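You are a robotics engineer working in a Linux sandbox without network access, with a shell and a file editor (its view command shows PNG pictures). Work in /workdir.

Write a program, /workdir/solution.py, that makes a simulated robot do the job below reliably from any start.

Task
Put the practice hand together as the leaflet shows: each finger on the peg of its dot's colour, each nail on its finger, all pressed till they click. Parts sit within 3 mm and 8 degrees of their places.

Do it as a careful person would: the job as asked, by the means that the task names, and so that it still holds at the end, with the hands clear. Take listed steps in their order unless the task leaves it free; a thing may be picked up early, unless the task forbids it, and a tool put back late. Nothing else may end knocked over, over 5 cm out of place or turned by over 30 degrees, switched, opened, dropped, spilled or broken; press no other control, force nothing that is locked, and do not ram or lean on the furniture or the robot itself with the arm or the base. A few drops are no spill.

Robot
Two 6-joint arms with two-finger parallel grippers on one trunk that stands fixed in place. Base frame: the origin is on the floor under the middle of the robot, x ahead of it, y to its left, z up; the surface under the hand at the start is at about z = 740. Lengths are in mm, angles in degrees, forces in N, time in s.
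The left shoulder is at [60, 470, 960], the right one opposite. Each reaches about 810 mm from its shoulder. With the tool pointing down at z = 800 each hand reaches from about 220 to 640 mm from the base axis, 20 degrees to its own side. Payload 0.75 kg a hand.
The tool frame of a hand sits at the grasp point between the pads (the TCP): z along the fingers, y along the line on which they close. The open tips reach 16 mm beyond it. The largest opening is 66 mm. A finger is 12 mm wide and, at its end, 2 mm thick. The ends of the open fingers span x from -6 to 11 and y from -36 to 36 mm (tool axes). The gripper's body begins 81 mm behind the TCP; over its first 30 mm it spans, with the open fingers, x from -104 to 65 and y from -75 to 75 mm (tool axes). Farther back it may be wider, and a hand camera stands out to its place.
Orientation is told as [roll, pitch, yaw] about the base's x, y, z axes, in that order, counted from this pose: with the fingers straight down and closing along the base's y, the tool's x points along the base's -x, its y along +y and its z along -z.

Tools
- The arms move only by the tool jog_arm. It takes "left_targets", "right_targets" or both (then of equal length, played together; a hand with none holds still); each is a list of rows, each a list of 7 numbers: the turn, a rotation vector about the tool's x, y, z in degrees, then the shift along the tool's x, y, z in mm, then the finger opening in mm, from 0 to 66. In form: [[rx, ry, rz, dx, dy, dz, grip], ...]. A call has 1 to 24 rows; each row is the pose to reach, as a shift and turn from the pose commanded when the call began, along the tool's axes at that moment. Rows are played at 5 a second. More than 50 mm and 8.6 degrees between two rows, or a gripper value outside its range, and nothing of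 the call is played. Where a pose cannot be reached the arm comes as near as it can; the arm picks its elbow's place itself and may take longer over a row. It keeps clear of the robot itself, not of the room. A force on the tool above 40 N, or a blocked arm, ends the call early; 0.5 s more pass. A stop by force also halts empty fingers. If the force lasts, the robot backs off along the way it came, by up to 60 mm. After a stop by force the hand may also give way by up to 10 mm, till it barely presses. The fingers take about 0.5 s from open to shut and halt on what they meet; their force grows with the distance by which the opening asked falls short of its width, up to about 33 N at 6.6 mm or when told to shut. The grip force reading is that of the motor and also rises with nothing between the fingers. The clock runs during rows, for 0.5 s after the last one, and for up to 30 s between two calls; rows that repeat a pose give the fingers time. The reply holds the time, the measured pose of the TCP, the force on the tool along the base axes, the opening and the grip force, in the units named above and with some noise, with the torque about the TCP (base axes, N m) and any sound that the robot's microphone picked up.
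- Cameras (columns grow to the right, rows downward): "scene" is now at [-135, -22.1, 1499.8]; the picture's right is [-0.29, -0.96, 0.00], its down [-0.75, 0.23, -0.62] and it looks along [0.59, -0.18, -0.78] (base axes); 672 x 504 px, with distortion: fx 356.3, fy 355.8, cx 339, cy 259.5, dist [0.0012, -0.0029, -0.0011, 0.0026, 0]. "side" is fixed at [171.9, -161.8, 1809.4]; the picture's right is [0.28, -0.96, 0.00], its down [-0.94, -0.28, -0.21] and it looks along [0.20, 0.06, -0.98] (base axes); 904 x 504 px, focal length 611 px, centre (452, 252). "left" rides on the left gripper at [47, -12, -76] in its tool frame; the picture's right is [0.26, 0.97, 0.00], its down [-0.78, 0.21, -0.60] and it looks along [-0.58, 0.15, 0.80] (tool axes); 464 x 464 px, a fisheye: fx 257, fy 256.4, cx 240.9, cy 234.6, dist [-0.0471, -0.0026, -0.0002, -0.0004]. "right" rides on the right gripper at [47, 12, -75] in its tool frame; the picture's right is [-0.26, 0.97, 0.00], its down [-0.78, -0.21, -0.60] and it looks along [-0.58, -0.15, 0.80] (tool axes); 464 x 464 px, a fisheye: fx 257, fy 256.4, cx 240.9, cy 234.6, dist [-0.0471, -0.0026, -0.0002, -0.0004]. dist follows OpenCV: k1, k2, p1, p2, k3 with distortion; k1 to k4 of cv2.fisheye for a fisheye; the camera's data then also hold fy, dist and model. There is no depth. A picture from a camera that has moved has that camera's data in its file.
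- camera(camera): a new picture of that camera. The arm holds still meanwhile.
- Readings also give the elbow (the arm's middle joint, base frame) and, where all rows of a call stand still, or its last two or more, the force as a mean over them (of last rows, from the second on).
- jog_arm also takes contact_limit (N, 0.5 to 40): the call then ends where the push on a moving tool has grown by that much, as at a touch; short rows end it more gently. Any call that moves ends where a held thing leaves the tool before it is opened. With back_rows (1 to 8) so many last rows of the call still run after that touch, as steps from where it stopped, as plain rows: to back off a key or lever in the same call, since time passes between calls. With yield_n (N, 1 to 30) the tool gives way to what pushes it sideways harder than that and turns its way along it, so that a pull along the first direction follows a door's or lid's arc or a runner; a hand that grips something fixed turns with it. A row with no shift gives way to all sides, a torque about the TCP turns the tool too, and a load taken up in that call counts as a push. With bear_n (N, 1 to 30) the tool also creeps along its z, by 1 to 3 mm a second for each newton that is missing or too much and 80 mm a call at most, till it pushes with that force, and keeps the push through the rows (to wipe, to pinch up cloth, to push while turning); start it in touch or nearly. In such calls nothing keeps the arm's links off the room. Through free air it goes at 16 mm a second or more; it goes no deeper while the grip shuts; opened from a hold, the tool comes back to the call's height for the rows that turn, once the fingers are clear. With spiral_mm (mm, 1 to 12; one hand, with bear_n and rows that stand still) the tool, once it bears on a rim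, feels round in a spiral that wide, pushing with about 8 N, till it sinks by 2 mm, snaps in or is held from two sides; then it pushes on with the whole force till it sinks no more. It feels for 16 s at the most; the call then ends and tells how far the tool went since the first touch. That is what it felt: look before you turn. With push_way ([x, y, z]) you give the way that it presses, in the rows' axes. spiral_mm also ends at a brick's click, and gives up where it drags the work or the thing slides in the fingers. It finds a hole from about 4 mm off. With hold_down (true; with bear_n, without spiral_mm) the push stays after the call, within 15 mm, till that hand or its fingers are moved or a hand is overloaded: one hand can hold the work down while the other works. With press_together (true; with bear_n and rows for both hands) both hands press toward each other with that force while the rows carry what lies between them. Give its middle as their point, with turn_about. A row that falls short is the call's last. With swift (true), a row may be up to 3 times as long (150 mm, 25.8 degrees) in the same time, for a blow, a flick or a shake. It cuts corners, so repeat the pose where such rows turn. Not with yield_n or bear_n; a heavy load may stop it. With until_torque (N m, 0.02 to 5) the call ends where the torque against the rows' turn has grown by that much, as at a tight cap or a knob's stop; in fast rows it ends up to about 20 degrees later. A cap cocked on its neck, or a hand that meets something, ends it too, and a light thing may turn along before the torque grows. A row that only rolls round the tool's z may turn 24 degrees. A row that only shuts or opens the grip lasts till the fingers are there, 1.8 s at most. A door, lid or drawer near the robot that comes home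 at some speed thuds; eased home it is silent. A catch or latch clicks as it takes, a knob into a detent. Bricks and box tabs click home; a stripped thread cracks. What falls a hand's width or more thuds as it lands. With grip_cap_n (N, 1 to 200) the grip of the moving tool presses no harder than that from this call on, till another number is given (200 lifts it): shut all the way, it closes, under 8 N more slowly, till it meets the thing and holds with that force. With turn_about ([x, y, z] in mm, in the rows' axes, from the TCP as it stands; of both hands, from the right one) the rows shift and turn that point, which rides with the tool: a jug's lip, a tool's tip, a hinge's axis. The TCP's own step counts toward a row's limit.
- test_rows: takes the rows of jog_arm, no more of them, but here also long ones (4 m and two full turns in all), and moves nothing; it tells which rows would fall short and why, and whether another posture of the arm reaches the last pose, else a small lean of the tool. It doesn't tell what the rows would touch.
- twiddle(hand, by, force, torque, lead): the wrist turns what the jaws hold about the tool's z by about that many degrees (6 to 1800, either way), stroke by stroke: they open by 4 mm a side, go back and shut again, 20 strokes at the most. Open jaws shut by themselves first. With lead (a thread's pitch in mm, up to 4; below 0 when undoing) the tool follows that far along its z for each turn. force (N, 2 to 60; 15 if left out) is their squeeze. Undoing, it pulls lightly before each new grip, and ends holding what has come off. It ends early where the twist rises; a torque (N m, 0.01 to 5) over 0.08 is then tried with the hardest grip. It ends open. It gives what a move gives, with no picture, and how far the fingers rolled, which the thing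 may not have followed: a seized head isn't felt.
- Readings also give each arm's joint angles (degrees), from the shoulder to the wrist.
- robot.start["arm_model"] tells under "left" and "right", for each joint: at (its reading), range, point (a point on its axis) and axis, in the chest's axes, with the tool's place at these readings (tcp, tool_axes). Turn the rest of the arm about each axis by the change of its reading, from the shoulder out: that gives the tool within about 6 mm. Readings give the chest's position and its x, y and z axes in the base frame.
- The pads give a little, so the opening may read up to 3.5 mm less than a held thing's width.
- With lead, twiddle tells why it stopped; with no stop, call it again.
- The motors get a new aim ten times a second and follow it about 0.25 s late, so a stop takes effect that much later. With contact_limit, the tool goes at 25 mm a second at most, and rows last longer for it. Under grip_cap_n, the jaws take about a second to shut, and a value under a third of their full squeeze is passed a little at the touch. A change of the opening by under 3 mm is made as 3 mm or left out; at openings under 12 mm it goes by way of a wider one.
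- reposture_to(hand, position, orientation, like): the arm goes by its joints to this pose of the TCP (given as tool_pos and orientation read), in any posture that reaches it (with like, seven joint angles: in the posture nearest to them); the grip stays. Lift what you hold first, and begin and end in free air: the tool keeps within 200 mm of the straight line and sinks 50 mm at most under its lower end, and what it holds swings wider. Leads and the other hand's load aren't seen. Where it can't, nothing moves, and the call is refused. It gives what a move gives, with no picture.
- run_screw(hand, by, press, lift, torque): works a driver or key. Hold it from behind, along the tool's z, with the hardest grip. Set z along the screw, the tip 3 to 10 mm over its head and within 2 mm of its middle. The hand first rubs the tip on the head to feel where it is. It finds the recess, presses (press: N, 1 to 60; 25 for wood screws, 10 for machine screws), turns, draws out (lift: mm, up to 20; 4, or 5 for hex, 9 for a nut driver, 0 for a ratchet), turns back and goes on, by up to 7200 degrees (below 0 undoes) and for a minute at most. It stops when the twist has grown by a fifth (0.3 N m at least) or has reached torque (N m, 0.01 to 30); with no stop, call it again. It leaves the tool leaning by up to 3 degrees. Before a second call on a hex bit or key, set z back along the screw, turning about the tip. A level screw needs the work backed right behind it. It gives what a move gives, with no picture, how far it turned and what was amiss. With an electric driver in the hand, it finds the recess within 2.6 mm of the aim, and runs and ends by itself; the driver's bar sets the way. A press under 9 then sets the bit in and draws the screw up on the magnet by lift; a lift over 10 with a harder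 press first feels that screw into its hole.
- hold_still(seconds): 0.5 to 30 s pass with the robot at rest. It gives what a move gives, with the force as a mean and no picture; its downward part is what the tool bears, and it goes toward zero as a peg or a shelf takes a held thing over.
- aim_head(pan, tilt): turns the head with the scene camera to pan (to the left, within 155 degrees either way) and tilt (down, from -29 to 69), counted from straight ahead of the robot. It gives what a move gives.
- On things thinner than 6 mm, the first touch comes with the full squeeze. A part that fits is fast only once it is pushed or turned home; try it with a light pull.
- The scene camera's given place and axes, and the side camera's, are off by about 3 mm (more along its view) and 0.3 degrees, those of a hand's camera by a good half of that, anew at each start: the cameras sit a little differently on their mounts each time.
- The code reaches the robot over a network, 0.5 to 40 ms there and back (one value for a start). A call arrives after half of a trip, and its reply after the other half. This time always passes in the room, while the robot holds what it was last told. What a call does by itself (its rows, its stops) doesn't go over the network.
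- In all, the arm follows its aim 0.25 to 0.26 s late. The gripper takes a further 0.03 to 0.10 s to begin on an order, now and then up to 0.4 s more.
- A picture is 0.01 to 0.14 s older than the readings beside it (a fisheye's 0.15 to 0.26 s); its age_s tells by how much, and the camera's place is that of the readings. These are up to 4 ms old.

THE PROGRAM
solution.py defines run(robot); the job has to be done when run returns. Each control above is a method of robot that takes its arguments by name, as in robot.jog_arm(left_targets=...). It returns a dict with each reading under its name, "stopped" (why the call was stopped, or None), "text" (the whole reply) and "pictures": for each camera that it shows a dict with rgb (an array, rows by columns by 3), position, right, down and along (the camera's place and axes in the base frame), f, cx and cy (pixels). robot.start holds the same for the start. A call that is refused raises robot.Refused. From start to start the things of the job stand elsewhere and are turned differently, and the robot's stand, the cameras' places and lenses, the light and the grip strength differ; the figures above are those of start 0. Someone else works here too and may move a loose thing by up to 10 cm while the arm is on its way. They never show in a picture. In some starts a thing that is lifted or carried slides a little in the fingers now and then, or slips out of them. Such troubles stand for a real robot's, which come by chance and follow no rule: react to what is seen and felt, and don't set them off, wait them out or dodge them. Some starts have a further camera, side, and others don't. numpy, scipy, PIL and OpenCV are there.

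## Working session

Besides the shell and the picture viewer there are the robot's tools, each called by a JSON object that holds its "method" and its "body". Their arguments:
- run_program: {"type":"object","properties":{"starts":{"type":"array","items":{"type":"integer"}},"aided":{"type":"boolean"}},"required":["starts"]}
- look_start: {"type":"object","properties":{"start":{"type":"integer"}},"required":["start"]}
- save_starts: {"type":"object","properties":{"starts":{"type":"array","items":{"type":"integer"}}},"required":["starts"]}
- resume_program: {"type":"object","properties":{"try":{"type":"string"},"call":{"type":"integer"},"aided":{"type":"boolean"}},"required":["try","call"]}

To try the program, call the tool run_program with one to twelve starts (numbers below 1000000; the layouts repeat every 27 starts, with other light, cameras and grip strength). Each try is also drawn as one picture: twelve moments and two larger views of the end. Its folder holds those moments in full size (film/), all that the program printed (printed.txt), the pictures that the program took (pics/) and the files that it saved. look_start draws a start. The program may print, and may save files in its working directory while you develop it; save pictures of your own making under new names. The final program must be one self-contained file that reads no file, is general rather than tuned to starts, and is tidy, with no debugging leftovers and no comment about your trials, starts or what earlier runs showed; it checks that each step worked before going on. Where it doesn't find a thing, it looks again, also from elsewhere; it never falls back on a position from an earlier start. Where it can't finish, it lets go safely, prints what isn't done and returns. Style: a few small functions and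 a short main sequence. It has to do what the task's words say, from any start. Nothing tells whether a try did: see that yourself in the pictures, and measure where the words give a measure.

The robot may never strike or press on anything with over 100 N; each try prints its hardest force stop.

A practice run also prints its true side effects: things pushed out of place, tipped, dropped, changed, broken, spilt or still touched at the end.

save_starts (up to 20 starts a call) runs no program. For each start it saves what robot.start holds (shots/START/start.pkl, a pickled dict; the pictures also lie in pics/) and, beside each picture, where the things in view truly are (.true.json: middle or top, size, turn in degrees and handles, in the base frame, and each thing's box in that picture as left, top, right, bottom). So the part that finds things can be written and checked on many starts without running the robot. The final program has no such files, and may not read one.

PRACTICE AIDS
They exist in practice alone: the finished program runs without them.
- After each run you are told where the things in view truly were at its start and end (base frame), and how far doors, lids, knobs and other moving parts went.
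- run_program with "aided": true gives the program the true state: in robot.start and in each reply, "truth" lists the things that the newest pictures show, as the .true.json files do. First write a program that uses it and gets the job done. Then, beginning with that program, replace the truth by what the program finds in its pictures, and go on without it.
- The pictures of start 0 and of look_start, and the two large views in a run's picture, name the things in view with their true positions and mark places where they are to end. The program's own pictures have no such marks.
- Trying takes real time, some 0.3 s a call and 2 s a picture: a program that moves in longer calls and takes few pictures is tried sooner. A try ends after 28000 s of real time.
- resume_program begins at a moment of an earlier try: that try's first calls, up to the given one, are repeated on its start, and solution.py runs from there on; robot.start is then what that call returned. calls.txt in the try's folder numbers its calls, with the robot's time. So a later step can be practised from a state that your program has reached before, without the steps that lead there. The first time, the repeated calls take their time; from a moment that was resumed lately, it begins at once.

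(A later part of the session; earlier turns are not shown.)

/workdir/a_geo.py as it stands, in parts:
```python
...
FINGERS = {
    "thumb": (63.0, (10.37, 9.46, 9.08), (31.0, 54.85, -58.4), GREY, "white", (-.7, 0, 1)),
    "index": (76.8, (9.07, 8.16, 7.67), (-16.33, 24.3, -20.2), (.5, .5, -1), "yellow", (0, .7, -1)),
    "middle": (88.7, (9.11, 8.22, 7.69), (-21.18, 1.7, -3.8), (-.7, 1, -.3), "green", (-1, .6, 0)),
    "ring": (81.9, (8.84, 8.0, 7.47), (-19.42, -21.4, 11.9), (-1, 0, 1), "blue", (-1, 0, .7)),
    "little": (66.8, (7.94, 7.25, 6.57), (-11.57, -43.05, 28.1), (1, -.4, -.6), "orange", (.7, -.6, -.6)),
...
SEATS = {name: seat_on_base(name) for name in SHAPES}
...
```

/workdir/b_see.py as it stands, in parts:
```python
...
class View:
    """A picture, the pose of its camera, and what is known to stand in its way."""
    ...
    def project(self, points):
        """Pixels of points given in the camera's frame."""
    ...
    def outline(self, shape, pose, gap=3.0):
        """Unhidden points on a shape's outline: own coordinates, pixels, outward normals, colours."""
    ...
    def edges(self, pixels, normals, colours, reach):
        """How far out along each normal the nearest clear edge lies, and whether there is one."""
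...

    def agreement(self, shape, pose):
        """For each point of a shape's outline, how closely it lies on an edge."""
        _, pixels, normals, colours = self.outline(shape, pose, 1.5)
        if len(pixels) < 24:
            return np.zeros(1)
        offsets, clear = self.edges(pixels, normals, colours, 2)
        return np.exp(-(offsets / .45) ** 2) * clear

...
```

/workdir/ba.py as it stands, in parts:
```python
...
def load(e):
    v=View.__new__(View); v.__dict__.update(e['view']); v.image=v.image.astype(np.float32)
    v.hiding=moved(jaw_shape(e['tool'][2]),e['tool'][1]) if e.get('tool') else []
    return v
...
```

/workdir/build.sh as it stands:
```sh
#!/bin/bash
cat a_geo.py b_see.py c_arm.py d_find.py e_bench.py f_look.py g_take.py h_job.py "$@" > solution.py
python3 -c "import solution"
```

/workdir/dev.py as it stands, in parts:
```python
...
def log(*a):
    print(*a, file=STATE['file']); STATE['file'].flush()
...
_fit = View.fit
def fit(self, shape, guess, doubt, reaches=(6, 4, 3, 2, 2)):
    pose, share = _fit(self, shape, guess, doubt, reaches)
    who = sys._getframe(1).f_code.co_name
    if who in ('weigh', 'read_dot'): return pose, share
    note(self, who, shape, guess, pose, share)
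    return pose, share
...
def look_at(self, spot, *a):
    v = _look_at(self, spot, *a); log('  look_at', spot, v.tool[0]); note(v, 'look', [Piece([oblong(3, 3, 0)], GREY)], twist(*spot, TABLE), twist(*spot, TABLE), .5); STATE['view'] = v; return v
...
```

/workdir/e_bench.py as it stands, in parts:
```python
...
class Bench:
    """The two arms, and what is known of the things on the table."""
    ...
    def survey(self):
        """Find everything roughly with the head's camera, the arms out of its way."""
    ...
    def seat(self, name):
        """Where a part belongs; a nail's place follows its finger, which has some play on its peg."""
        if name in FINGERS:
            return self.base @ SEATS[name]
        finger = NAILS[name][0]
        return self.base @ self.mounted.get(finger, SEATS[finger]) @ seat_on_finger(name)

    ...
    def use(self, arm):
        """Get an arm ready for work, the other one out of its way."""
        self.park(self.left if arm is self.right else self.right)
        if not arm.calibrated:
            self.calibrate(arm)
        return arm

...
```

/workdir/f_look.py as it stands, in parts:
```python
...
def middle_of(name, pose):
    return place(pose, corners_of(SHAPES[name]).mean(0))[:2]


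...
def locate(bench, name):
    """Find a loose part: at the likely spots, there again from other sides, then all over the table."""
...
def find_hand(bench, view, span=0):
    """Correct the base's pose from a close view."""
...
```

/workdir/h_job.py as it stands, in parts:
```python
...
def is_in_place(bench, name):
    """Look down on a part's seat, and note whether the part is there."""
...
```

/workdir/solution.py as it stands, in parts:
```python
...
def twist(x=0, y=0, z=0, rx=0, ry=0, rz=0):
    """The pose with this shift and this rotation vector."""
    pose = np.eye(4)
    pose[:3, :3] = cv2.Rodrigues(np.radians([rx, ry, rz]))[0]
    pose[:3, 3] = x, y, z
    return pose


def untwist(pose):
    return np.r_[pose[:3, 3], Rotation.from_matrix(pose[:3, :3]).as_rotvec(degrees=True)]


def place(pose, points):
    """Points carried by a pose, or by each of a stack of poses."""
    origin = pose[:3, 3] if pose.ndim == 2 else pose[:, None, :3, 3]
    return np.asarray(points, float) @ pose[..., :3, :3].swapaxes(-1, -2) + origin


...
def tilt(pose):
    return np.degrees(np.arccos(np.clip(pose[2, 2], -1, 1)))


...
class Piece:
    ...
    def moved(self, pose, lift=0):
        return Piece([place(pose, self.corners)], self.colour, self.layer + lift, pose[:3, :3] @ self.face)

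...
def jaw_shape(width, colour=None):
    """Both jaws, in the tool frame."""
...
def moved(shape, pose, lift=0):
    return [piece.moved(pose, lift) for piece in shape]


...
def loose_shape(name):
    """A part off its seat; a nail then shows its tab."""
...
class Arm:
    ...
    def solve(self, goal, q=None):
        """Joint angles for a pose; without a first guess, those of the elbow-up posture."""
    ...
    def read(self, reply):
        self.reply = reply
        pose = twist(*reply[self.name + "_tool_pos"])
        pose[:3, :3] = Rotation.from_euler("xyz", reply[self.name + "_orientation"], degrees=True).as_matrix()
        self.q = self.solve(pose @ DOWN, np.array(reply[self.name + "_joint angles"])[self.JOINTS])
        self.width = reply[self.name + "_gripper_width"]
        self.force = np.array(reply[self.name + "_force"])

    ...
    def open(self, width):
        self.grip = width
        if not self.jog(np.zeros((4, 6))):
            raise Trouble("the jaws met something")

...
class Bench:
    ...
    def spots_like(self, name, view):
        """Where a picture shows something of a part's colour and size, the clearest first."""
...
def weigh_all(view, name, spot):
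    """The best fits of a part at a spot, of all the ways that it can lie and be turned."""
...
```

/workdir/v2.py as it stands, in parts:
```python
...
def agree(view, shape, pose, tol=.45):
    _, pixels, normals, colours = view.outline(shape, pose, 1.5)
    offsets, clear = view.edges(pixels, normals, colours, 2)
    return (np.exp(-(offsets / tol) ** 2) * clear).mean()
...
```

```bash
cd /workdir && grep -n "out of reach" runs/05[3468]_*/log.txt runs/04*/log.txt | cut -c1-330; echo; for s in 053_start2053:630:672 053_start2057:585:630; do IFS=: read d a b <<< "$s"; echo == $d; sed -n ${a},${b}p runs/$d/log.txt | sed -E 's/ slack.*//; s/ want \[[^]]*\]//' | cut -c1-190; done
```

```text
runs/042_start1003/log.txt:187:       129 ['move', 'move'] [286.4, -138.7, 831.1] F [-1.6, -3.7, 1.9] w 17.2 ['right hand out of reach, approached as far as the arm can: row 16 (row 16: the arm would meet the ro']
runs/042_start1007/log.txt:45:       34 ['move', 'move'] [274.8, -55.3, 830.9] F [-0.5, 0.1, 0.5] w 17.3 ['right hand out of reach, approached as far as the arm can: row 19 (row 19: the arm would meet the ro']
runs/042_start1007/log.txt:46:       35 ['move', 'move'] [275.0, -55.3, 830.0] F [1.4, 8.3, 5.9] w 17.3 ['right hand out of reach, approached as far as the arm can: row 1 (row 1: the arm would meet the robo']

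== 053_start2053
   [87] find_play other 0.97 n68 [-0.11  0.09 -0.01  0.   -0.    0.22]
   [87] is_in_place white 0.47 n40 [-0.06  0.42 -0.24  0.    0.03 -0.6 ]
   -> False clicks 5 of 5 askew [-0.  0.] []
fetch white call 433 clock 819.1 real 689
locate white call 433 clock 819.1 real 689
         mv travel r miss [ 0.47 -0.22  1.34] st 277 short [ 0.13  0.39 -0.11 -0.04  0.07  0.16] trim [-0.04  0.01  0.02  0.09 -0.05 -0.14]
  look_at [ 324.74 -298.15] right
   [88] look other 0.50 n8 [0. 0. 0. 0. 0. 0.]
         mv travel r miss [1.09 0.3  1.01] st 252 short [ 0.14  0.11  0.14 -0.11 -0.05  0.43] trim [-0.04  0.01  0.02  0.09 -0.05 -0.14]
  look_at [ 334. -362.] right
   [89] look other 0.50 n8 [0. 0. 0. 0. 0. 0.]
examine white call 437 clock 830.4 real 704
   fits [(34, -180), (32, -180), (16, 179), (16, 43)]
         mv travel r miss [0.67 0.55 0.23] st 267 short [-0.05  0.01  0.06 -0.03  0.09 -0.02] trim [-0.04  0.01  0.02  0.09 -0.05 -0.14]
  look_at [ 335.51 -361.85] right
   [90] look other 0.50 n10 [0. 0. 0. 0. 0. 0.]
   [90] find_hand base 0.92 n309 [-0.08  0.04  1.02 -0.09 -0.09  0.01]
   [90] find_hand base 0.92 n309 [ 0.   -0.01  0.05 -0.07 -0.08  0.01]
   [90] examine other 0.74 n47 [ 0.  0. -0.  0.  0. -0.]
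   at [ 329.1 -362.6  758.2 -180.     0.  -168. ] []
   at [ 329.1 -362.6  758.2 -180.     0.  -168. ] []
plan_relay white call 439 clock 834.9 real 707
   plan right cost 3.5 tool [ 336.1 -371.7  766.8   -0.    45.   -78. ] open 37.3 release [349.5 -44.8 758.4   0.  -45.  150. ] lie [344.6 -36.2 748.1 -90.   -0.   60. ]
pick_up white right call 439 clock 834.9 real 708
         mv travel r miss [-0.44  0.41 -0.3 ] st 321 short [ 0.03 -0.06 -0.14 -0.22  0.05  0.21] trim [-0.04  0.01  0.02  0.09 -0.05 -0.14]
         mv pick_up r miss [ 0.25 -0.34  1.44] st 319 short [ 0.08  0.26 -0.01  0.08 -0.16 -0.21] trim [-0.02  0.06  0.01  0.11 -0.09 -0.18]
   [91] refit other 0.97 n61 [ 1.68 -0.53 -0.19  0.03  0.01  1.28]
   [91] refit other 0.98 n61 [-0.08  0.17  0.36  1.55 -0.22  0.4 ]
         mv pick_up r miss [ 0.87  1.24 -0.7 ] st 318 short [-0.11 -0.22  0.03 -0.52  0.11  0.25] trim [-0.05  0.02  0.01 -0.   -0.06 -0.13]
   [92] refit other 0.99 n70 [ 0.68 -0.57  0.23  0.03 -0.01 -3.49]
   [92] refit other 0.99 n71 [-0.11  0.19  0.52  1.46 -0.31  0.22]
take_hold right call 444 clock 845.2 real 714
         mv creep r miss [ 4.24 -5.84  2.74] st 317 short [ 1.09  0.7  -0.07  0.01  0.15 -0.69] trim [ 0.41  0.24 -0.   -0.   -0.03 -0.34]
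         mv creep r miss [ 4.36 -5.82  2.96] st 317 short [ 1.15  0.7  -0.08 -0.08  0.08 -0.66] trim [ 0.9   0.46 -0.   -0.   -0.02 -0.54]
         mv creep r miss [ 4.52 -5.72  2.96] st 317 short [ 1.09  0.64  0.08  0.1  -0.03 -1.  ] trim [ 1.    0.64 -0.   -0.   -0.02 -0.94]
         mv creep r miss [ 5.26 -5.44  2.75] st 317 short [ 1.01  0.64  0.1  -0.05  0.13 -1.14] trim [ 1.    0.83 -0.   -0.   -0.02 -1.42]
         mv creep r miss [ 3.96 -6.03  2.55] st 317 short [ 1.06  0.59  0.13  0.39 -0.04 -1.06] trim [ 1.    0.98 -0.   -0.   -0.03 -1.85]
         mv creep r miss [ 4.82 -5.89  1.81] st 317 short [ 0.98  0.56  0.1   0.14  0.3  -1.08] trim [ 1.    1.12  0.02  0.03 -0.03 -2.3 ]
       451 ['move', 'move'] [339.6, -376.5, 769.3] F [-1.1, 0.2, -0.4] w 37.7 ['stopped in row 9 (right hand): the force on the tool passed its limit at 40 N (the readings are from']
TROUBLE the right arm met something call 452
         mv travel r miss [ 2.82  1.33 -1.26] st 417 short [-0.45 -0.27  0.04 -0.17 -0.    2.63] trim [ 1.    1.12  0.02  0.03 -0.03 -2.3 ]
   rectangle 250 0.26 [ 368. -250.  740.    0.    0.    0.]
   [93] survey base 0.90 n235 [ 0.5  -0.51  0.01 -0.   -0.01 -0.04]
== 053_start2057
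   rectangle 52 0.37 [ 462.33 -623.42  740.      0.      0.      9.  ]
is_in_place thumb call 355 clock 764.3 real 627
         mv travel r miss [ -3.51  -9.19 -11.4 ] st 493 short [ 0.7  -0.9  -0.85  0.07  0.13  0.1 ] trim [-0.52  0.63  0.73 -0.02 -0.16 -0.04]
   [73] find_hand base 0.93 n344 [ 1.82 -4.22 -0.33  0.1  -0.23 -0.66]
   [73] find_hand base 0.90 n346 [ 0.53  0.01  0.07  0.04 -0.03  0.01]
   [73] is_in_place thumb 0.04 n132 [0.96 0.29 0.08 0.01 0.09 0.06]
   -> False clicks 0 of 0 askew [ 0. -0.] []
fetch thumb call 357 clock 770.0 real 631
locate thumb call 357 clock 770.0 real 631
         mv travel r miss [-7.38  0.97 -4.64] st 257 short [ 0.67 -0.19 -1.04  0.12  0.33 -0.01] trim [-0.52  0.63  0.73 -0.02 -0.16 -0.04]
  look_at [ 314. -636.] right
   [74] look other 0.50 n8 [0. 0. 0. 0. 0. 0.]
examine thumb call 359 clock 775.2 real 636
   fits [(25, 170), (17, -92), (13, 44), (12, 101)]
         mv travel r miss [-6.29  0.3  -4.99] st 291 short [ 0.81 -0.76 -0.37  0.01  0.02  0.19] trim [-0.52  0.63  0.73 -0.02 -0.16 -0.04]
  look_at [ 311.54 -651.52] right
   [75] look other 0.50 n10 [0. 0. 0. 0. 0. 0.]
   [75] find_hand base 0.00 n0 [-0.  0.  0.  0.  0.  0.]
   [75] find_hand base 0.00 n0 [ 0.  0.  0.  0.  0. -0.]
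TROUBLE the base is not where it was call 361
   [75] examine thumb 0.43 n87 [ 0. -0.  0. -0.  0. -0.]
   at [ 343.1 -650.6  757.  -175.3   -9.    -5.2] []
   at [ 343.1 -650.6  757.  -175.3   -9.    -5.2] []
plan_relay thumb call 361 clock 779.9 real 639
   plan right cost 2.2 tool [ 338.1 -649.5  755.7    0.    30.    -5.2] open 30.0 release [ 320.1 -681.4  791.5    2.7  -75.    87.6] lie [ 320.  -683.9  796.1    0.   -66.   -90. ]
pick_up thumb right call 361 clock 779.9 real 640
         mv travel r miss [-10.22   1.1   -7.  ] st 443 short [ 0.55 -0.71 -1.17  0.07  0.29  0.18] trim [-0.52  0.63  0.73 -0.02 -0.16 -0.04]
         mv pick_up r miss [-8.28  1.44 -3.  ] st 439 short [ 0.3  -0.25 -0.97  0.16 -0.12  0.06] trim [-0.46  0.58  0.34  0.01 -0.19 -0.03]
   [76] refit other 0.52 n125 [-0.86  1.76 -0.54 -0.02  0.02  1.26]
   [76] refit other 0.69 n120 [  1.09  -1.25 -11.44  -9.07   7.24  -2.31]
         mv pick_up r miss [-5.94  0.22 -1.81] st 444 short [ 0.33 -0.64 -0.05 -0.02 -0.82  0.01] trim [-0.39  0.4   0.33  0.01 -0.48 -0.03]
   [77] refit other 0.62 n146 [-0.71  2.3   1.86 -0.04  0.08  3.35]
   [77] refit other 0.72 n150 [ 1.21 -0.44 -1.18 -0.66  4.52 -1.82]
take_hold right call 366 clock 788.3 real 646
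         mv creep r miss [7.13 2.7  9.9 ] st 435 short [-0.8   1.48  0.22 -0.32 -0.77  0.72] trim [-0.67  0.4   0.38 -0.06 -0.74  0.2 ]
         mv creep r miss [7.28 2.55 9.54] st 435 short [-0.82  1.58  0.02 -0.22 -0.42  0.93] trim [-0.96  1.1   0.38 -0.1  -0.82  0.56]
       369 ['move', 'move'] [345.1, -645.4, 753.0] F [-0.1, 0.8, 6.1] w 29.9 ['stopped in row 10 (right hand): the force on the tool passed its limit at 40 N (the readings are fro']
TROUBLE the right arm met something call 370
         mv travel r miss [-5.8  -6.4  -7.34] st 417 short [ 1.46 -0.71 -0.67  0.11  1.17 -0.21] trim [-0.96  1.1   0.38 -0.1  -0.82  0.56]
   rectangle 250 0.35 [ 460. -292.  740.    0.    0.    0.]
   [78] survey base 0.94 n109 [ 2.41 -1.45 -0.    0.01  0.02 -0.01]
   rectangle 52 0.38 [ 460.83 -621.3   740.      0.      0.      6.  ]
is_in_place thumb call 375 clock 803.5 real 656
         mv travel r miss [ -3.18 -11.45 -16.92] st 493 short [ 0.91 -1.27 -1.38  0.19  1.14 -0.51] trim [-0.96  1.1   0.38 -0.1  -0.82  0.56]
   [79] find_hand base 0.93 n346 [ 1.6  -4.47 -1.17  0.04 -0.12 -0.71]
   [79] find_hand base 0.92 n346 [ 0.12  0.    0.01  0.02 -0.07  0.  ]
```

```bash
cd /workdir && grep -nE "aim_head|reposture" runs/061_start2088/calls.txt | cut -d: -f2 | tr '\n' ';'; echo; grep -nE "aim_head" runs/061_start2082/calls.txt | cut -d: -f2 | tr '\n' ';'; head -5 runs/061_start2088/calls.txt; wc -l runs/061_start2088/calls.txt
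```

```text
1 1.3 s reposture_to;2 2.0 s reposture_to;8 13.2 s aim_head;116 217.5 s aim_head;181 344.1 s aim_head;252 483.7 s aim_head;316 607.3 s aim_head;517 967.6 s reposture_to;518 968.4 s reposture_to;522 977.2 s aim_head;620 1184.5 s aim_head;715 1385.8 s aim_head;811 1591.4 s aim_head;911 1801.2 s aim_head;1009 2004.5 s aim_head;1104 2203.0 s aim_head;1379 2819.8 s reposture_to;1382 2826.7 s aim_head;1564 3173.8 s aim_head;1584 3206.1 s reposture_to;1598 3227.5 s reposture_to;1613 3250.2 s reposture_to;1627 3271.7 s reposture_to;1641 3292.7 s reposture_to;1656 3317.4 s reposture_to;1671 3342.1 s reposture_to;1686 3368.1 s reposture_to;1700 3390.8 s reposture_to;1703 3394.7 s reposture_to;
7 12.1 s aim_head;86 149.4 s aim_head;164 293.3 s aim_head;234 426.8 s aim_head;245 451.7 s aim_head;295 540.5 s aim_head;467 842.5 s aim_head;489 888.0 s aim_head;584 1086.6 s aim_head;605 1130.6 s aim_head;700 1331.2 s aim_head;795 1528.8 s aim_head;816 1573.5 s aim_head;1021 1957.5 s aim_head;1 1.3 s reposture_to
2 2.0 s reposture_to
3 2.1 s camera
4 2.1 s camera
5 5.9 s jog_arm
1705 runs/061_start2088/calls.txt
```

```bash
cd /workdir && cat > x12.py <<'EOF'


def resumed_bench(robot, mounted):
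    robot.jog_arm(right_targets=[[0, 0, 0, 0, 0, -30, 66]] * 4)
    r = robot.jog_arm(left_targets=[[0, 0, 0, 0, 0, 0, 66]] * 4)
    pictures = {n: robot.camera(camera=n)['pictures'][n] for n in ('left', 'right')}
    robot.start.update({k: v for k, v in r.items() if k.startswith(('left_', 'right_'))}, pictures=pictures)
    bench = Bench(robot); STATE['resumed'] = True
    bench.mounted = {name: SEATS[name] for name in mounted}
    bench.link.clicks = len(mounted)
    bench.rack = ('purple', 'red', 'white', 'teal', 'pink')
    bench.survey()
    bench.use(bench.right)
    return bench
EOF
cat > x13.py <<'EOF'


def main(robot):
    bench = resumed_bench(robot, [*FINGERS, 'white', 'pink'])
    bench.last_seen['red'] = middle_of('red', bench.seat('red'))
    bench.attempt = 1
    is_in_place(bench, 'red')
    try:
        locate(bench, 'red')
    except Trouble:
        pass
    log('RESULT after sweep', [(t['name'], t['centre'], t['yaw'], t['tilt']) for t in STATE.get('truth', [])])
    for swing in (0, 45, -45, 90, -90):
        view = bench.look_at(bench.last_seen['red'], 85, swing, 40)
        with contextlib.suppress(Trouble): find_hand(bench, view, 8)
    log('RESULT', [t for t in STATE.get('truth', []) if 'red' in t['name']])
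EOF
./build.sh dev.py x12.py x13.py
```

```text
(no output)
```

{"method": "resume_program", "body": {"try": "061_start2088", "call": 518, "aided": true}}

```text
start 2088: the program ran to its end; ended at 1236 s after 134 calls; force stops 0; side effects: none; picture: runs/062_start2088/film.png
truly, at the start (base frame, mm): practice thumb middle [467.0, 107.0, 748.0], turned 164.0 degrees; red false nail middle [340.0, -485.0, 768.0], turned -33.0 degrees; practice index finger middle [357.0, 312.0, 748.0], turned 7.0 degrees; pink false nail middle [341.0, -366.0, 768.0], turned -71.0 degrees; practice middle finger middle [291.0, 109.0, 748.0], turned 21.0 degrees; white false nail middle [339.0, -446.0, 768.0], turned -87.0 degrees; practice ring finger middle [254.0, 248.0, 748.0], turned 171.0 degrees; purple false nail middle [338.0, -525.0, 768.0], turned -103.0 degrees; practice little finger middle [378.0, 64.0, 748.0], turned 149.0 degrees; teal false nail middle [341.0, -405.0, 768.0], turned -119.0 degrees; practice hand base middle [420.0, -150.0, 766.0], turned -90.0 degrees
truly, at the end (base frame, mm): practice thumb middle [436.0, -70.0, 762.0], turned -89.0 degrees; red false nail middle [422.0, -43.0, 767.0], turned -119.0 degrees; practice index finger middle [369.0, -113.0, 762.0], turned -90.0 degrees; pink false nail middle [337.0, -102.0, 764.0], turned -89.0 degrees; practice middle finger middle [356.0, -146.0, 762.0], turned -90.0 degrees; white false nail middle [316.0, -143.0, 764.0], turned -91.0 degrees; practice ring finger middle [362.0, -179.0, 762.0], turned -90.0 degrees; purple false nail middle [338.0, -525.0, 768.0], turned -103.0 degrees; practice little finger middle [381.0, -208.0, 762.0], turned -90.0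 degrees; teal false nail middle [342.0, -405.0, 768.0], turned -119.0 degrees; practice hand base middle [420.0, -150.0, 766.0], turned -90.0 degrees; practice hand leaflet middle [775.0, -186.0, 873.0], turned -91.0 degrees; nail holder middle [346.0, -446.0, 755.0], turned -91.0 degrees
```

```bash
cd /workdir && grep -vE "look other" runs/062_start2088/log.txt | sed -E 's/ slack.*//; s/ want \[[^]]*\]//; s/ trim.*//' | cut -c1-260 | sed -n 14,200p
```

```text
         mv travel r miss [ 1.48 -0.2  -0.35] st 471 short [ 0.18 -0.18  0.24 -0.06 -0.06  0.08]
   [6] calibrate base 0.96 n802 [-0.12  0.18 -0.23  0.02  0.02 -0.08]
is_in_place red call 16 clock 997.8 real 654
         mv travel r miss [-0.6   0.59  0.15] st 566 short [-0.15 -0.02  0.07  0.18 -0.06  0.01]
   [7] find_hand base 0.86 n354 [ 0.17 -1.18 -0.87  0.27 -0.15  0.04]
   [7] find_hand base 0.86 n355 [ 0.   -0.03 -0.04  0.21 -0.1  -0.  ]
   [7] find_play other 0.82 n55 [-0.02  0.05  0.   -0.    0.    0.71]
   [7] is_in_place red 0.40 n43 [-1.67  1.52 -0.21  0.01 -0.03 -0.58]
   -> False clicks 7 of 7 askew [ 0. -0.] [('red false nail', [422.0, -43.0, 767.0], -119.0, 62), ('practice hand base', [420.0, -150.0, 766.0], -90.0, 0)]
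locate red call 18 clock 1002.2 real 657
         mv travel r miss [-0.12  1.69 -0.76] st 506 short [-0.11 -0.17  0.15 -0.05  0.2  -0.08]
  look_at [430. -40.] right
examine red call 20 clock 1007.1 real 662
   fits [(10, -39), (4, -41), (3, 40), (2, -39)]
         mv travel r miss [2.48 0.43 0.3 ] st 526 short [ 0.15 -0.24  0.52  0.06 -0.11  0.02]
  look_at [418.07 -40.25] right
   [9] find_hand base 0.89 n647 [ 0.3  -0.52  0.94 -0.31  0.22  0.13]
   [9] find_hand base 0.89 n647 [-0.02 -0.    0.01 -0.11  0.11 -0.01]
   at None [([422.0, -43.0, 767.0], -119.0, 62)]
         mv travel r miss [-1.35 -0.41 -0.15] st 518 short [-0.02  0.13 -0.27 -0.14  0.   -0.22]
  look_at [430. -40.] right
         mv travel r miss [-1.02  0.46  0.15] st 582 short [-0.15  0.1  -0.16  0.09  0.09 -0.07]
  look_at [430. -40.] right
examine red call 26 clock 1021.5 real 674
   fits [(14, -180), (9, 0), (9, 39), (8, -180)]
         mv travel r miss [ 0.53 -0.41  0.32] st 537 short [ 0.15  0.06 -0.04 -0.2   0.02  0.25]
  look_at [417.66 -37.82] right
   [12] find_hand base 0.91 n690 [ 1.44 -1.46 -0.72  0.31  0.13 -0.15]
   [12] find_hand base 0.91 n691 [-0.   -0.    0.01  0.18  0.2   0.01]
   at None [([422.0, -43.0, 767.0], -119.0, 62)]
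         mv travel r miss [-1.79  0.59  1.04] st 417 short [ 0.09  0.3  -0.11  0.19 -0.18 -0.02]
calibrate left call 30 clock 1033.0 real 681
         mv travel l miss [-0.71 -2.2   1.3 ] st 585 short [-0.1  -0.44  1.1  -0.22 -0.6   0.  ]
   [13] calibrate base 0.86 n429 [-1.65 -0.34  1.72 -0.25 -0.86 -1.62]
         mv travel l miss [-0.54  0.5  -0.51] st 585 short [-0.02 -0.25  0.38 -0.01 -0.48  0.19]
   [14] calibrate base 0.88 n496 [-0.7   0.98 -0.13  0.08  0.13  0.1 ]
         mv travel l miss [ 3.39  2.53 -0.68] st 585 short [ 0.43  0.05 -0.23 -0.03  0.22  0.58]
   [15] calibrate base 0.82 n367 [-0.29  0.4  -0.63 -0.01 -0.22  0.01]
         mv travel l miss [-0.28 -0.22 -0.29] st 585 short [-0.07 -0.32  0.53  0.09 -0.42 -0.02]
   [16] calibrate base 0.86 n439 [-1.05 -0.05 -0.22 -0.03  0.08  0.04]
         mv travel l miss [1.23 1.09 1.99] st 278 short [ 0.45  0.18  0.3  -0.18 -0.52  0.86]
  look_at [330 280] left
         mv travel l miss [-0.73  0.52  1.16] st 417 short [-0.06  0.18  0.04  0.33  0.02 -0.02]
         mv travel r miss [-0.31  1.62  0.77] st 585 short [ 0.01 -0.01  0.16 -0.24  0.19  0.29]
  look_at [330 150] right
         mv travel r miss [0.09 1.93 0.23] st 498 short [-0.17 -0.2   0.4   0.2  -0.04 -0.01]
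  look_at [330  20] right
         mv travel r miss [-0.88  1.5   0.34] st 505 short [-0.17 -0.23  0.48 -0.04 -0.43 -0.1 ]
  look_at [428. -40.] right
examine red call 49 clock 1067.3 real 706
   fits [(13, -39), (4, 39), (-1, 90), (-3, -39)]
         mv travel r miss [1.98 1.71 0.5 ] st 526 short [-0.01 -0.25  0.58  0.13 -0.03  0.02]
  look_at [417.98 -40.12] right
   [21] find_hand base 0.89 n633 [ 0.72  0.27 -0.01 -0.17  0.09  0.13]
   [21] find_hand base 0.89 n633 [-0.01 -0.01 -0.01 -0.14  0.07 -0.01]
   at None [([422.0, -43.0, 767.0], -119.0, 62)]
         mv travel r miss [1.21 2.11 0.41] st 393 short [ 0.04 -0.37  0.68 -0.11 -0.37  0.19]
  look_at [ 330 -110] right
         mv travel r miss [0.88 0.44 2.01] st 307 short [ 0.01  0.2   0.25  0.11 -0.34  0.17]
  look_at [ 330 -240] right
         mv travel r miss [1.46 1.44 0.95] st 249 short [-0.11  0.16  0.09 -0.05  0.27 -0.11]
  look_at [ 330 -370] right
         mv travel r miss [1.53 0.77 2.08] st 226 short [-0.3   0.08  0.47  0.14 -0.54 -0.35]
  look_at [ 330 -500] right
         mv travel r miss [-0.25  0.88 -0.37] st 263 short [-0.09 -0.   -0.09 -0.12  0.03  0.12]
  look_at [ 330 -630] right
         mv travel r miss [-0.91  0.33  2.45] st 417 short [ 0.06  0.43  0.03  0.06 -0.11 -0.03]
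         mv travel l miss [-0.07 -0.16  0.47] st 251 short [-0.04  0.1   0.02 -0.   -0.08 -0.27]
  look_at [180 280] left
         mv travel l miss [-0.02 -0.42  6.03] st 417 short [-0.08  0.9   0.23  0.06 -0.07 -0.02]
         mv travel r miss [1.21 1.03 5.14] st 585 short [ 0.    0.84 -0.64  0.21  0.64 -0.05]
  look_at [180 150] right
         mv travel r miss [-0.68  1.29  0.63] st 483 short [-0.16  0.02  0.09  0.05  0.07 -0.48]
  look_at [180  20] right
         mv travel r miss [0.11 1.86 2.3 ] st 377 short [-0.2   0.17  0.29  0.12 -0.2  -0.39]
  look_at [ 180 -110] right
         mv travel r miss [ 1.36  1.56 -0.89] st 289 short [-0.12 -0.25  0.08  0.12  0.53 -0.36]
  look_at [ 180 -240] right
         mv travel r miss [1.79 0.75 0.77] st 239 short [ 0.02  0.21 -0.01 -0.04  0.42 -0.2 ]
  look_at [ 180 -370] right
         mv travel r miss [ 0.51 -0.23  1.39] st 226 short [ 0.15  0.33  0.06 -0.09 -0.16  0.14]
  look_at [ 180 -500] right
         mv travel r miss [ 0.55 -0.61 -0.75] st 240 short [ 0.08 -0.12 -0.08  0.02  0.41  0.07]
  look_at [ 180 -630] right
         mv travel r miss [-1.17 -0.54  1.55] st 417 short [ 0.12  0.16  0.13  0.17 -0.14  0.01]
         mv travel l miss [-1.24 -0.86  1.13] st 403 short [-0.1   0.22 -0.09 -0.18 -0.2  -0.15]
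  look_at [480 280] left
         mv travel l miss [-1.37  1.24 -0.57] st 468 short [-0.03  0.38 -0.78  0.16  0.6  -0.17]
  look_at [480 150] left
         mv travel l miss [ 0.64 -0.61  3.37] st 417 short [-0.02  0.34  0.29 -0.2  -0.26  0.07]
         mv travel r miss [-0.74  1.74 -0.74] st 583 short [-0.14  0.01 -0.15 -0.07  0.42  0.14]
  look_at [480  20] right
         mv travel r miss [0.53 0.61 0.53] st 492 short [-0.01 -0.07  0.24 -0.   -0.12 -0.04]
  look_at [ 480 -110] right
         mv travel r miss [ 2.36 -0.14 -0.69] st 420 short [ 0.22 -0.24  0.22 -0.05  0.24  0.06]
  look_at [ 480 -240] right
         mv travel r miss [ 0.5  -0.85  0.  ] st 374 short [ 0.13  0.22 -0.34  0.04  0.55 -0.13]
  look_at [ 480 -370] right
         mv travel r miss [ 0.63 -0.78  1.81] st 364 short [ 0.14  0.33 -0.05 -0.02  0.07  0.09]
  look_at [ 480 -500] right
         mv travel r miss [-0.92 -0.78  0.4 ] st 391 short [ 0.12  0.12 -0.09  0.06 -0.08  0.22]
  look_at [ 480 -630] right
         mv travel r miss [0.09 0.26 2.46] st 417 short [-0.04  0.26  0.2   0.01 -0.2  -0.04]
         mv travel l miss [-1.28 -0.88 -0.36] st 530 short [-0.16  0.4  -0.81  0.08  0.69 -0.3 ]
  look_at [620 280] left
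         mv travel l miss [-0.32  0.39 -0.55] st 582 short [ 0.    0.5  -1.06  0.05  0.85 -0.1 ]
  look_at [620 150] left
         mv travel l miss [-0.56 -2.54  1.15] st 585 short [-0.24  0.02  0.19  0.01  0.05  0.13]
  look_at [620  20] left
         mv travel l miss [-0.06 -1.35  1.89] st 417 short [-0.22 -0.01  0.37  0.13 -0.73 -0.05]
         mv travel r miss [-0.39  1.51  1.45] st 585 short [-0.16  0.08  0.12  0.04 -0.02 -0.25]
  look_at [ 620 -110] right
         mv travel r miss [ 0.09  0.85 -0.96] st 543 short [-0.13 -0.03 -0.14  0.14  0.33 -0.21]
  look_at [ 620 -240] right
         mv travel r miss [0.31 0.41 0.84] st 508 short [-0.01 -0.04  0.25 -0.08 -0.25 -0.2 ]
  look_at [ 620 -370] right
         mv travel r miss [ 3.4  -2.85  0.74] st 500 short [ 0.31 -0.32  0.72  0.07 -0.04  0.13]
  look_at [ 620 -500] right
         mv travel r miss [-0.17 -2.42 -0.26] st 521 short [ 0.26  0.01 -0.08  0.03  0.2   0.12]
  look_at [ 620 -630] right
TROUBLE it is not to be seen call 119
RESULT after sweep [('practice thumb', [436.0, -70.0, 762.0], -89.0, 0), ('red false nail', [422.0, -43.0, 767.0], -119.0, 62), ('practice index finger', [369.0, -113.0, 762.0], -90.0, 0), ('pink false nail', [337.0, -102.0, 764.0], -89.0, 0), ('practice middl
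         mv travel r miss [0.32 1.85 0.7 ] st 521 short [-0.13 -0.2   0.51  0.06 -0.23 -0.27]
  look_at [419.73 -44.3 ] right
   [51] find_hand base 0.93 n672 [-0.45  0.03 -0.17  0.08 -0.04 -0.23]
   [51] find_hand base 0.93 n671 [ 0.   -0.01 -0.02 -0.04  0.03 -0.  ]
         mv travel r miss [0.17 0.75 0.2 ] st 534 short [-0.08  0.07 -0.09  0.11  0.27 -0.41]
  look_at [419.73 -44.3 ] right
   [52] find_hand base 0.88 n604 [ 0.95  0.02  0.33 -0.12 -0.06  0.18]
   [52] find_hand base 0.88 n604 [ 0.01  0.   -0.06 -0.12 -0.03  0.  ]
         mv travel r miss [0.24 2.28 0.82] st 534 short [-0.08 -0.27  0.68 -0.11 -0.32 -0.02]
  look_at [419.73 -44.3 ] right
   [53] find_hand base 0.90 n701 [ 1.03  0.64 -0.52  0.32  0.26 -0.13]
   [53] find_hand base 0.90 n701 [-0.    0.01  0.    0.18  0.21  0.  ]
         mv travel r miss [ 0.3  -0.14 -0.18] st 563 short [-0.01  0.01 -0.06  0.11  0.11 -0.22]
  look_at [419.73 -44.3 ] right
   [54] find_hand base 0.80 n518 [-1.13 -0.52  0.39 -0.04 -0.36  0.02]
   [54] find_hand base 0.81 n518 [-0.01  0.01  0.07  0.09 -0.15  0.  ]
         mv travel r miss [1.98 1.26 2.94] st 563 short [ 0.11 -0.03  0.64 -0.06 -0.27  0.46]
  look_at [419.73 -44.3 ] right
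   [55] find_hand base 0.85 n417 [-0.68 -1.48 -0.67  0.12  0.02 -0.  ]
   [55] find_hand base 0.85 n418 [ 0.04 -0.01  0.02  0.17 -0.09 -0.02]
RESULT [{'name': 'red false nail', 'centre': [422.0, -43.0, 767.0], 'size': [27.0, 24.0, 11.0], 'yaw': -119.0, 'tilt': 62, 'foot_top_z': [748.0, 785.0]}]
```

```bash
cd /workdir && grep -l DROP *.py; cat $(grep -l DROP *.py | grep -v solution | tail -1); cat v45.py
```

```text
z4.py
z5.py
z7.py
z8.py
def drop(bench, name, goal, rng, spread):
    arm = bench.right
    bench.travel(arm, goal)
    arm.hold = None
    arm.grip = arm.width + 4
    arm.jog([[rng.normal() * 3, 0, 0, rng.normal() * spread, rng.normal() * spread, 0]])
    arm.relax()
    bench.last_seen[name] = goal[:2, 3]
def refetch(bench, name):
    for attempt in range(3):
        try:
            bench.attempt = attempt
            back_off(bench); bench.survey(); empty_hands(bench, name)
            fetch(bench, name)
            arm = bench.right
            arm.move(arm.drawn_in(twist(z=30) @ arm.pose))
            pose, share = arm.look().fit(SHAPES[name], arm.pose @ arm.hold, (3, 1, 1.5, 1.5, 3, 1), (10, 6, 4, 3, 2, 2))
            arm.hold = inv(arm.pose) @ pose
            log('RESULT', name, 'attempt', attempt, 'share', round(share, 2), untwist(arm.hold @ FITTING[name].shut), is_well_held(arm, name))
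            return True
        except Trouble as t:
            if isinstance(t, Slip): bench.last_seen[name] = t.where
    log('RESULT', name, 'FAILED')
    return False
def main(robot):
    del SWEEP[2:]
    bench = Bench(robot); bench.survey(); arm = bench.right
    rng = np.random.default_rng(int(robot.start['right_tool_pos'][0] * 10))
    name = list(FINGERS)[rng.integers(5)]
    if not refetch(bench, name): return
    for k in range(3):
        spots = good_spots(bench, 'thumb', twist(rng.uniform(280, 450), rng.uniform(-600, 0), rz=rng.uniform(-60, 60)), bench.room())
        roll = rng.choice([-1, 1]) * rng.uniform(50, 85)
        spot = next(s for s in spots if arm.reaches(s @ twist(z=75) @ twist(rx=roll) @ FITTING[name].open))
        log('DROP', name, spot[:3, 3])
        drop(bench, name, spot @ twist(z=75) @ twist(rx=roll) @ FITTING[name].open, rng, 8)
        if not refetch(bench, name): break
import sys,glob,json,pickle,numpy as np
from PIL import Image
import solution as S
from solution import *
S.View.fit=S._fit
np.set_printoptions(precision=1,suppress=True,linewidth=200)
d,arms,_,_=pickle.load(open('runs/056_start2079/state_white.pkl','rb'))
A=Arm.__new__(Arm); A.__dict__.update(arms['right']); base=d['base']
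def pic(f):
    j=json.load(open(f[:-3]+'json')); j['rgb']=np.array(Image.open(f).convert('RGB')); return View(j)
L=pickle.load(open('runs/056_start2079/log.pkl','rb'))
raw_mount=[e for e in L if e['tag']=='find_jaws'][0]['tool'][5]
hand=BASE+[p for n in FINGERS for p in moved(SHAPES[n],SEATS[n],1)]
for k in (270,349,419,436,438,440,445,448,456,459,466,469,474,480,498,500,502,504,512,514,516,523,526,533,537,544,548,592,649,702,716):
    v=pic('runs/055_start2079/pics/%03d_right.png'%k)
    q=A.solve(v.pose@inv(raw_mount)); tool=A.forward(q+A.offset); v.pose=tool@A.mount
    if norm(tool[:2,3]-base[:2,3])>160: print(k,'away'); continue
    b,s=v.fit(hand,v.search(hand,base,6,(0,),1.5),(3,3,3,.3,.3,1),(8,6,4,3,2,2))
    peg=twist(-ROOT_TO_PEG); seat=b@SEATS['middle']@peg
    p,sf=v.fit(moved(SHAPES['middle'],inv(peg)),seat,(.3,.3,.1,.1,.1,1.5),(8,6,4,3,2))
    slot=place(inv(seat)@p,(-62.1,0,0))
    g=v.search(SHAPES['white'],b@SEATS['white'],4,(0,),1)
    n,sn=v.fit(SHAPES['white'],g,(2,2,.3,1,1,3))
    print(k,'tool',(inv(b@SEATS['white'])@tool)[:3,3],'base %.2f finger %.2f turn %.1f slot y %.1f'%(s,sf,untwist(inv(seat)@p)[5],slot[1]),'| nail %.2f'%sn,place(inv(b@SEATS['white'])@n,(-5.5,0,0))-(-5.5,0,0) if sn>.8 else '')
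```

```bash
cd /workdir && python3 - <<'EOF'
s = open('b_see.py').read()
old = s[s.index("    def fit(self, shape, guess, doubt"):s.index("    def agreement(")]
new = '''    def gauge(self, shape, pose, reach):
        """Seek edges along a shape's outline: the number of its points, and how far a pose misses their edges."""
        points, pixels, normals, colours = self.outline(shape, pose)
        if len(points) < 12:
            return 0, None
        camera, (offsets, clear) = inv(self.pose), self.edges(pixels, normals, colours, reach)

        def misses(trial):
            return (((self.project(place(camera @ trial, points)) - pixels) * normals).sum(1) - offsets)[clear]

        return len(points), misses

    def fit(self, shape, guess, doubt, reaches=(6, 4, 3, 2, 2), also=()):
        """The pose that lays a shape's outline on the picture, and the share of the outline that agrees.

        `doubt` tells how far the guess may be off along and about each axis, `reaches` how many pixels
        from the outline edges are sought in each round, `also` which other views have to agree.
        """
        pose, firmness = guess, np.diag(1 / np.square(doubt))
        nudges = [twist(*row) for row in np.eye(6) * .01]
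        for reach in reaches:
            counts, gauges = zip(*(view.gauge(shape, pose, reach) for view in (self, *also)))
            if not all(counts):
                return guess, 0.0

            def misses(trial):
                return np.concatenate([gauge(trial) for gauge in gauges])

            for round_ in range(4):
                miss = misses(pose)
                slope = np.array([misses(pose @ nudge) - miss for nudge in nudges]) / .01
                weighted = slope / (1 + (miss / max(.4, reach / (3 + 2 * round_))) ** 2)
                pull = weighted @ miss + firmness @ untwist(inv(guess) @ pose)
                pose = pose @ twist(*-np.linalg.solve(weighted @ slope.T + firmness, pull))
        return pose, (np.abs(misses(pose)) < 1).sum() / sum(counts)

'''
open('b_see.py', 'w').write(s.replace(old, new))
s = open('dev.py').read()
s = s.replace("reaches=(6, 4, 3, 2, 2)):\n    pose, share = _fit(self, shape, guess, doubt, reaches)", "reaches=(6, 4, 3, 2, 2), also=()):\n    pose, share = _fit(self, shape, guess, doubt, reaches, also)")
s = s.replace("if who in ('weigh', 'read_dot'): return", "if who in ('weigh', 'read_dot') or also: return")
open('dev.py', 'w').write(s)
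EOF
./build.sh && cat > v46.py <<'EOF'
import sys, pickle, time, numpy as np, cv2
from solution import *
np.set_printoptions(precision=1, suppress=True, linewidth=200)
def eul(p): return np.r_[p[:3, 3], Rotation.from_matrix(p[:3, :3]).as_euler('xyz', degrees=True)].round(1)
L = pickle.load(open('runs/062_start2088/log.pkl', 'rb'))
def view(k):
    v = View.__new__(View); v.__dict__.update(L[k]['view']); v.image = v.image.astype(np.float32)
    t = L[k]['tool']; v.hiding = moved(jaw_shape(t[2]), t[1]); return v
b = Bench.__new__(Bench); b.mounted = L[9]['mounted']; b.base = L[9]['fits'][-1][3]; b.leaflet = None; b.rack = None; b.last_seen = {}
b.holder = twist(346, -446, 769)
name = 'red'; shape = loose_shape(name)
def align(v):
    base = b.base; find_hand(b, v, 8); shift = base @ inv(b.base); b.base = base
    v.pose = shift @ v.pose; v.hiding = moved(v.hiding, shift)
def draw(v, pose):
    im = cv2.resize(np.clip(v.image, 0, 255).astype(np.uint8)[..., ::-1], None, fx=5, fy=5, interpolation=cv2.INTER_CUBIC)
    for u in v.outline(shape, pose)[1]: cv2.circle(im, tuple(int(x) for x in ((u + .5) * 5 - .5)), 2, (0, 255, 255), -1)
    c = (v.pixels(place(pose, [(-5, 0, 0)]))[0] * 5).astype(int)
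    return np.pad(im, ((150, 150), (150, 150), (0, 0)))[c[1]:c[1] + 300, c[0]:c[0] + 300][::-1, ::-1]
ims = []
for i, j in ((8, 9), (11, 12), (20, 21), (51, 52), (51, 53), (54, 52), (55, 53)):
  for al in (0, 1):
    v1, v2 = view(i), view(j)
    if al: align(v1); align(v2)
    spots = sorted(b.spots_like(name, v1), key=lambda s: norm(s[:2, 3] - (422, -43)))
    if not spots: print('no spot'); continue
    fits = weigh_all(v1, name, spots[0]); t0 = time.time(); res = []
    for _, rest, spot in fits:
        pose = v2.fit(shape, spot @ rest, (8, 8, 8, 30, 30, 30), (14, 10, 8, 6, 4, 3, 2, 2), [v1])[0]
        res.append((sum((v.agreement(shape, pose) - .3).sum() for v in (v1, v2)), pose))
    res.sort(key=first, reverse=True)
    print(i, j, al, 'spot', spots[0][:3, 3], 'rest %.0f' % fits[0][0], [round(r[0]) for r in res[:6]], eul(res[0][1]), 'tilt %.0f' % tilt(res[0][1]), '%.1fs' % (time.time() - t0))
    if al: ims.append(np.vstack([draw(v1, res[0][1]), draw(v2, res[0][1])]))
cv2.imwrite('view/a.png', np.hstack(ims))
EOF
python3 v46.py
```

```text
8 9 0 spot [426. -40. 767.] rest 10 [22, 21, 20, 13, 6, 5] [420.7 -41.5 770.9  -3.4 -63.6 -63.2] tilt 64 0.8s
8 9 1 spot [426. -40. 767.] rest 10 [21, 11, 11, 11, 5, 3] [420.7 -41.8 771.7  -3.3 -63.8 -63.3] tilt 64 0.8s
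11 12 0 spot [424. -40. 767.] rest 13 [50, 50, 36, 22, 7, 2] [420.  -41.7 771.1  -4.  -62.8 -65.7] tilt 63 0.8s
11 12 1 spot [424. -40. 767.] rest 13 [56, 56, 56, 8, 7, 5] [421.1 -42.2 770.3  -4.6 -62.9 -64. ] tilt 63 0.7s
20 21 0 spot [426. -42. 767.] rest 13 [32, 7, 5, 3, 2, 0] [420.4 -41.4 770.6   3.4 -63.2 -70.6] tilt 63 0.8s
20 21 1 spot [426. -42. 767.] rest 13 [16, 16, 5, 4, 2, 1] [ 419.4  -42.7  773.2   52.2  -57.7 -126.7] tilt 71 0.7s
51 52 0 spot [424. -40. 767.] rest -0 [18, 11, 10, 9, 0, -2] [420.1 -42.4 772.7  -4.3 -62.7 -61.1] tilt 63 0.7s
51 52 1 spot [424. -38. 767.] rest 0 [22, 11, 1, -2, -3, -3] [419.9 -42.3 772.8  -0.9 -63.3 -65.8] tilt 63 0.8s
51 53 0 spot [424. -40. 767.] rest -0 [46, 0, 0, 0, -1, -1] [420.5 -41.8 770.7  -3.1 -62.9 -64.7] tilt 63 0.7s
51 53 1 spot [424. -38. 767.] rest 0 [9, 3, 0, 0, -1, -1] [ 419.9  -43.1  773.5   68.4  -60.3 -144.3] tilt 79 0.7s
54 52 0 spot [414. -34. 754.] rest 1 [15, 12, 11, 11, 4, -7] [420.8 -41.1 771.4  12.8 -55.7 -78.9] tilt 57 0.7s
54 52 1 spot [410. -32. 754.] rest -4 [20, 19, 18, 12, -6, -8] [420.4 -41.  771.5  13.2 -56.  -79.9] tilt 57 0.7s
55 53 0 spot [424. -40. 767.] rest 19 [62, 62, 60, 14, 3, 1] [420.6 -41.8 770.3  -3.  -62.6 -64.9] tilt 63 0.8s
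55 53 1 spot [424. -40. 767.] rest 20 [61, 61, 60, 5, 2, 1] [420.8 -42.1 770.7  -3.2 -63.1 -64.1] tilt 63 0.8s
```

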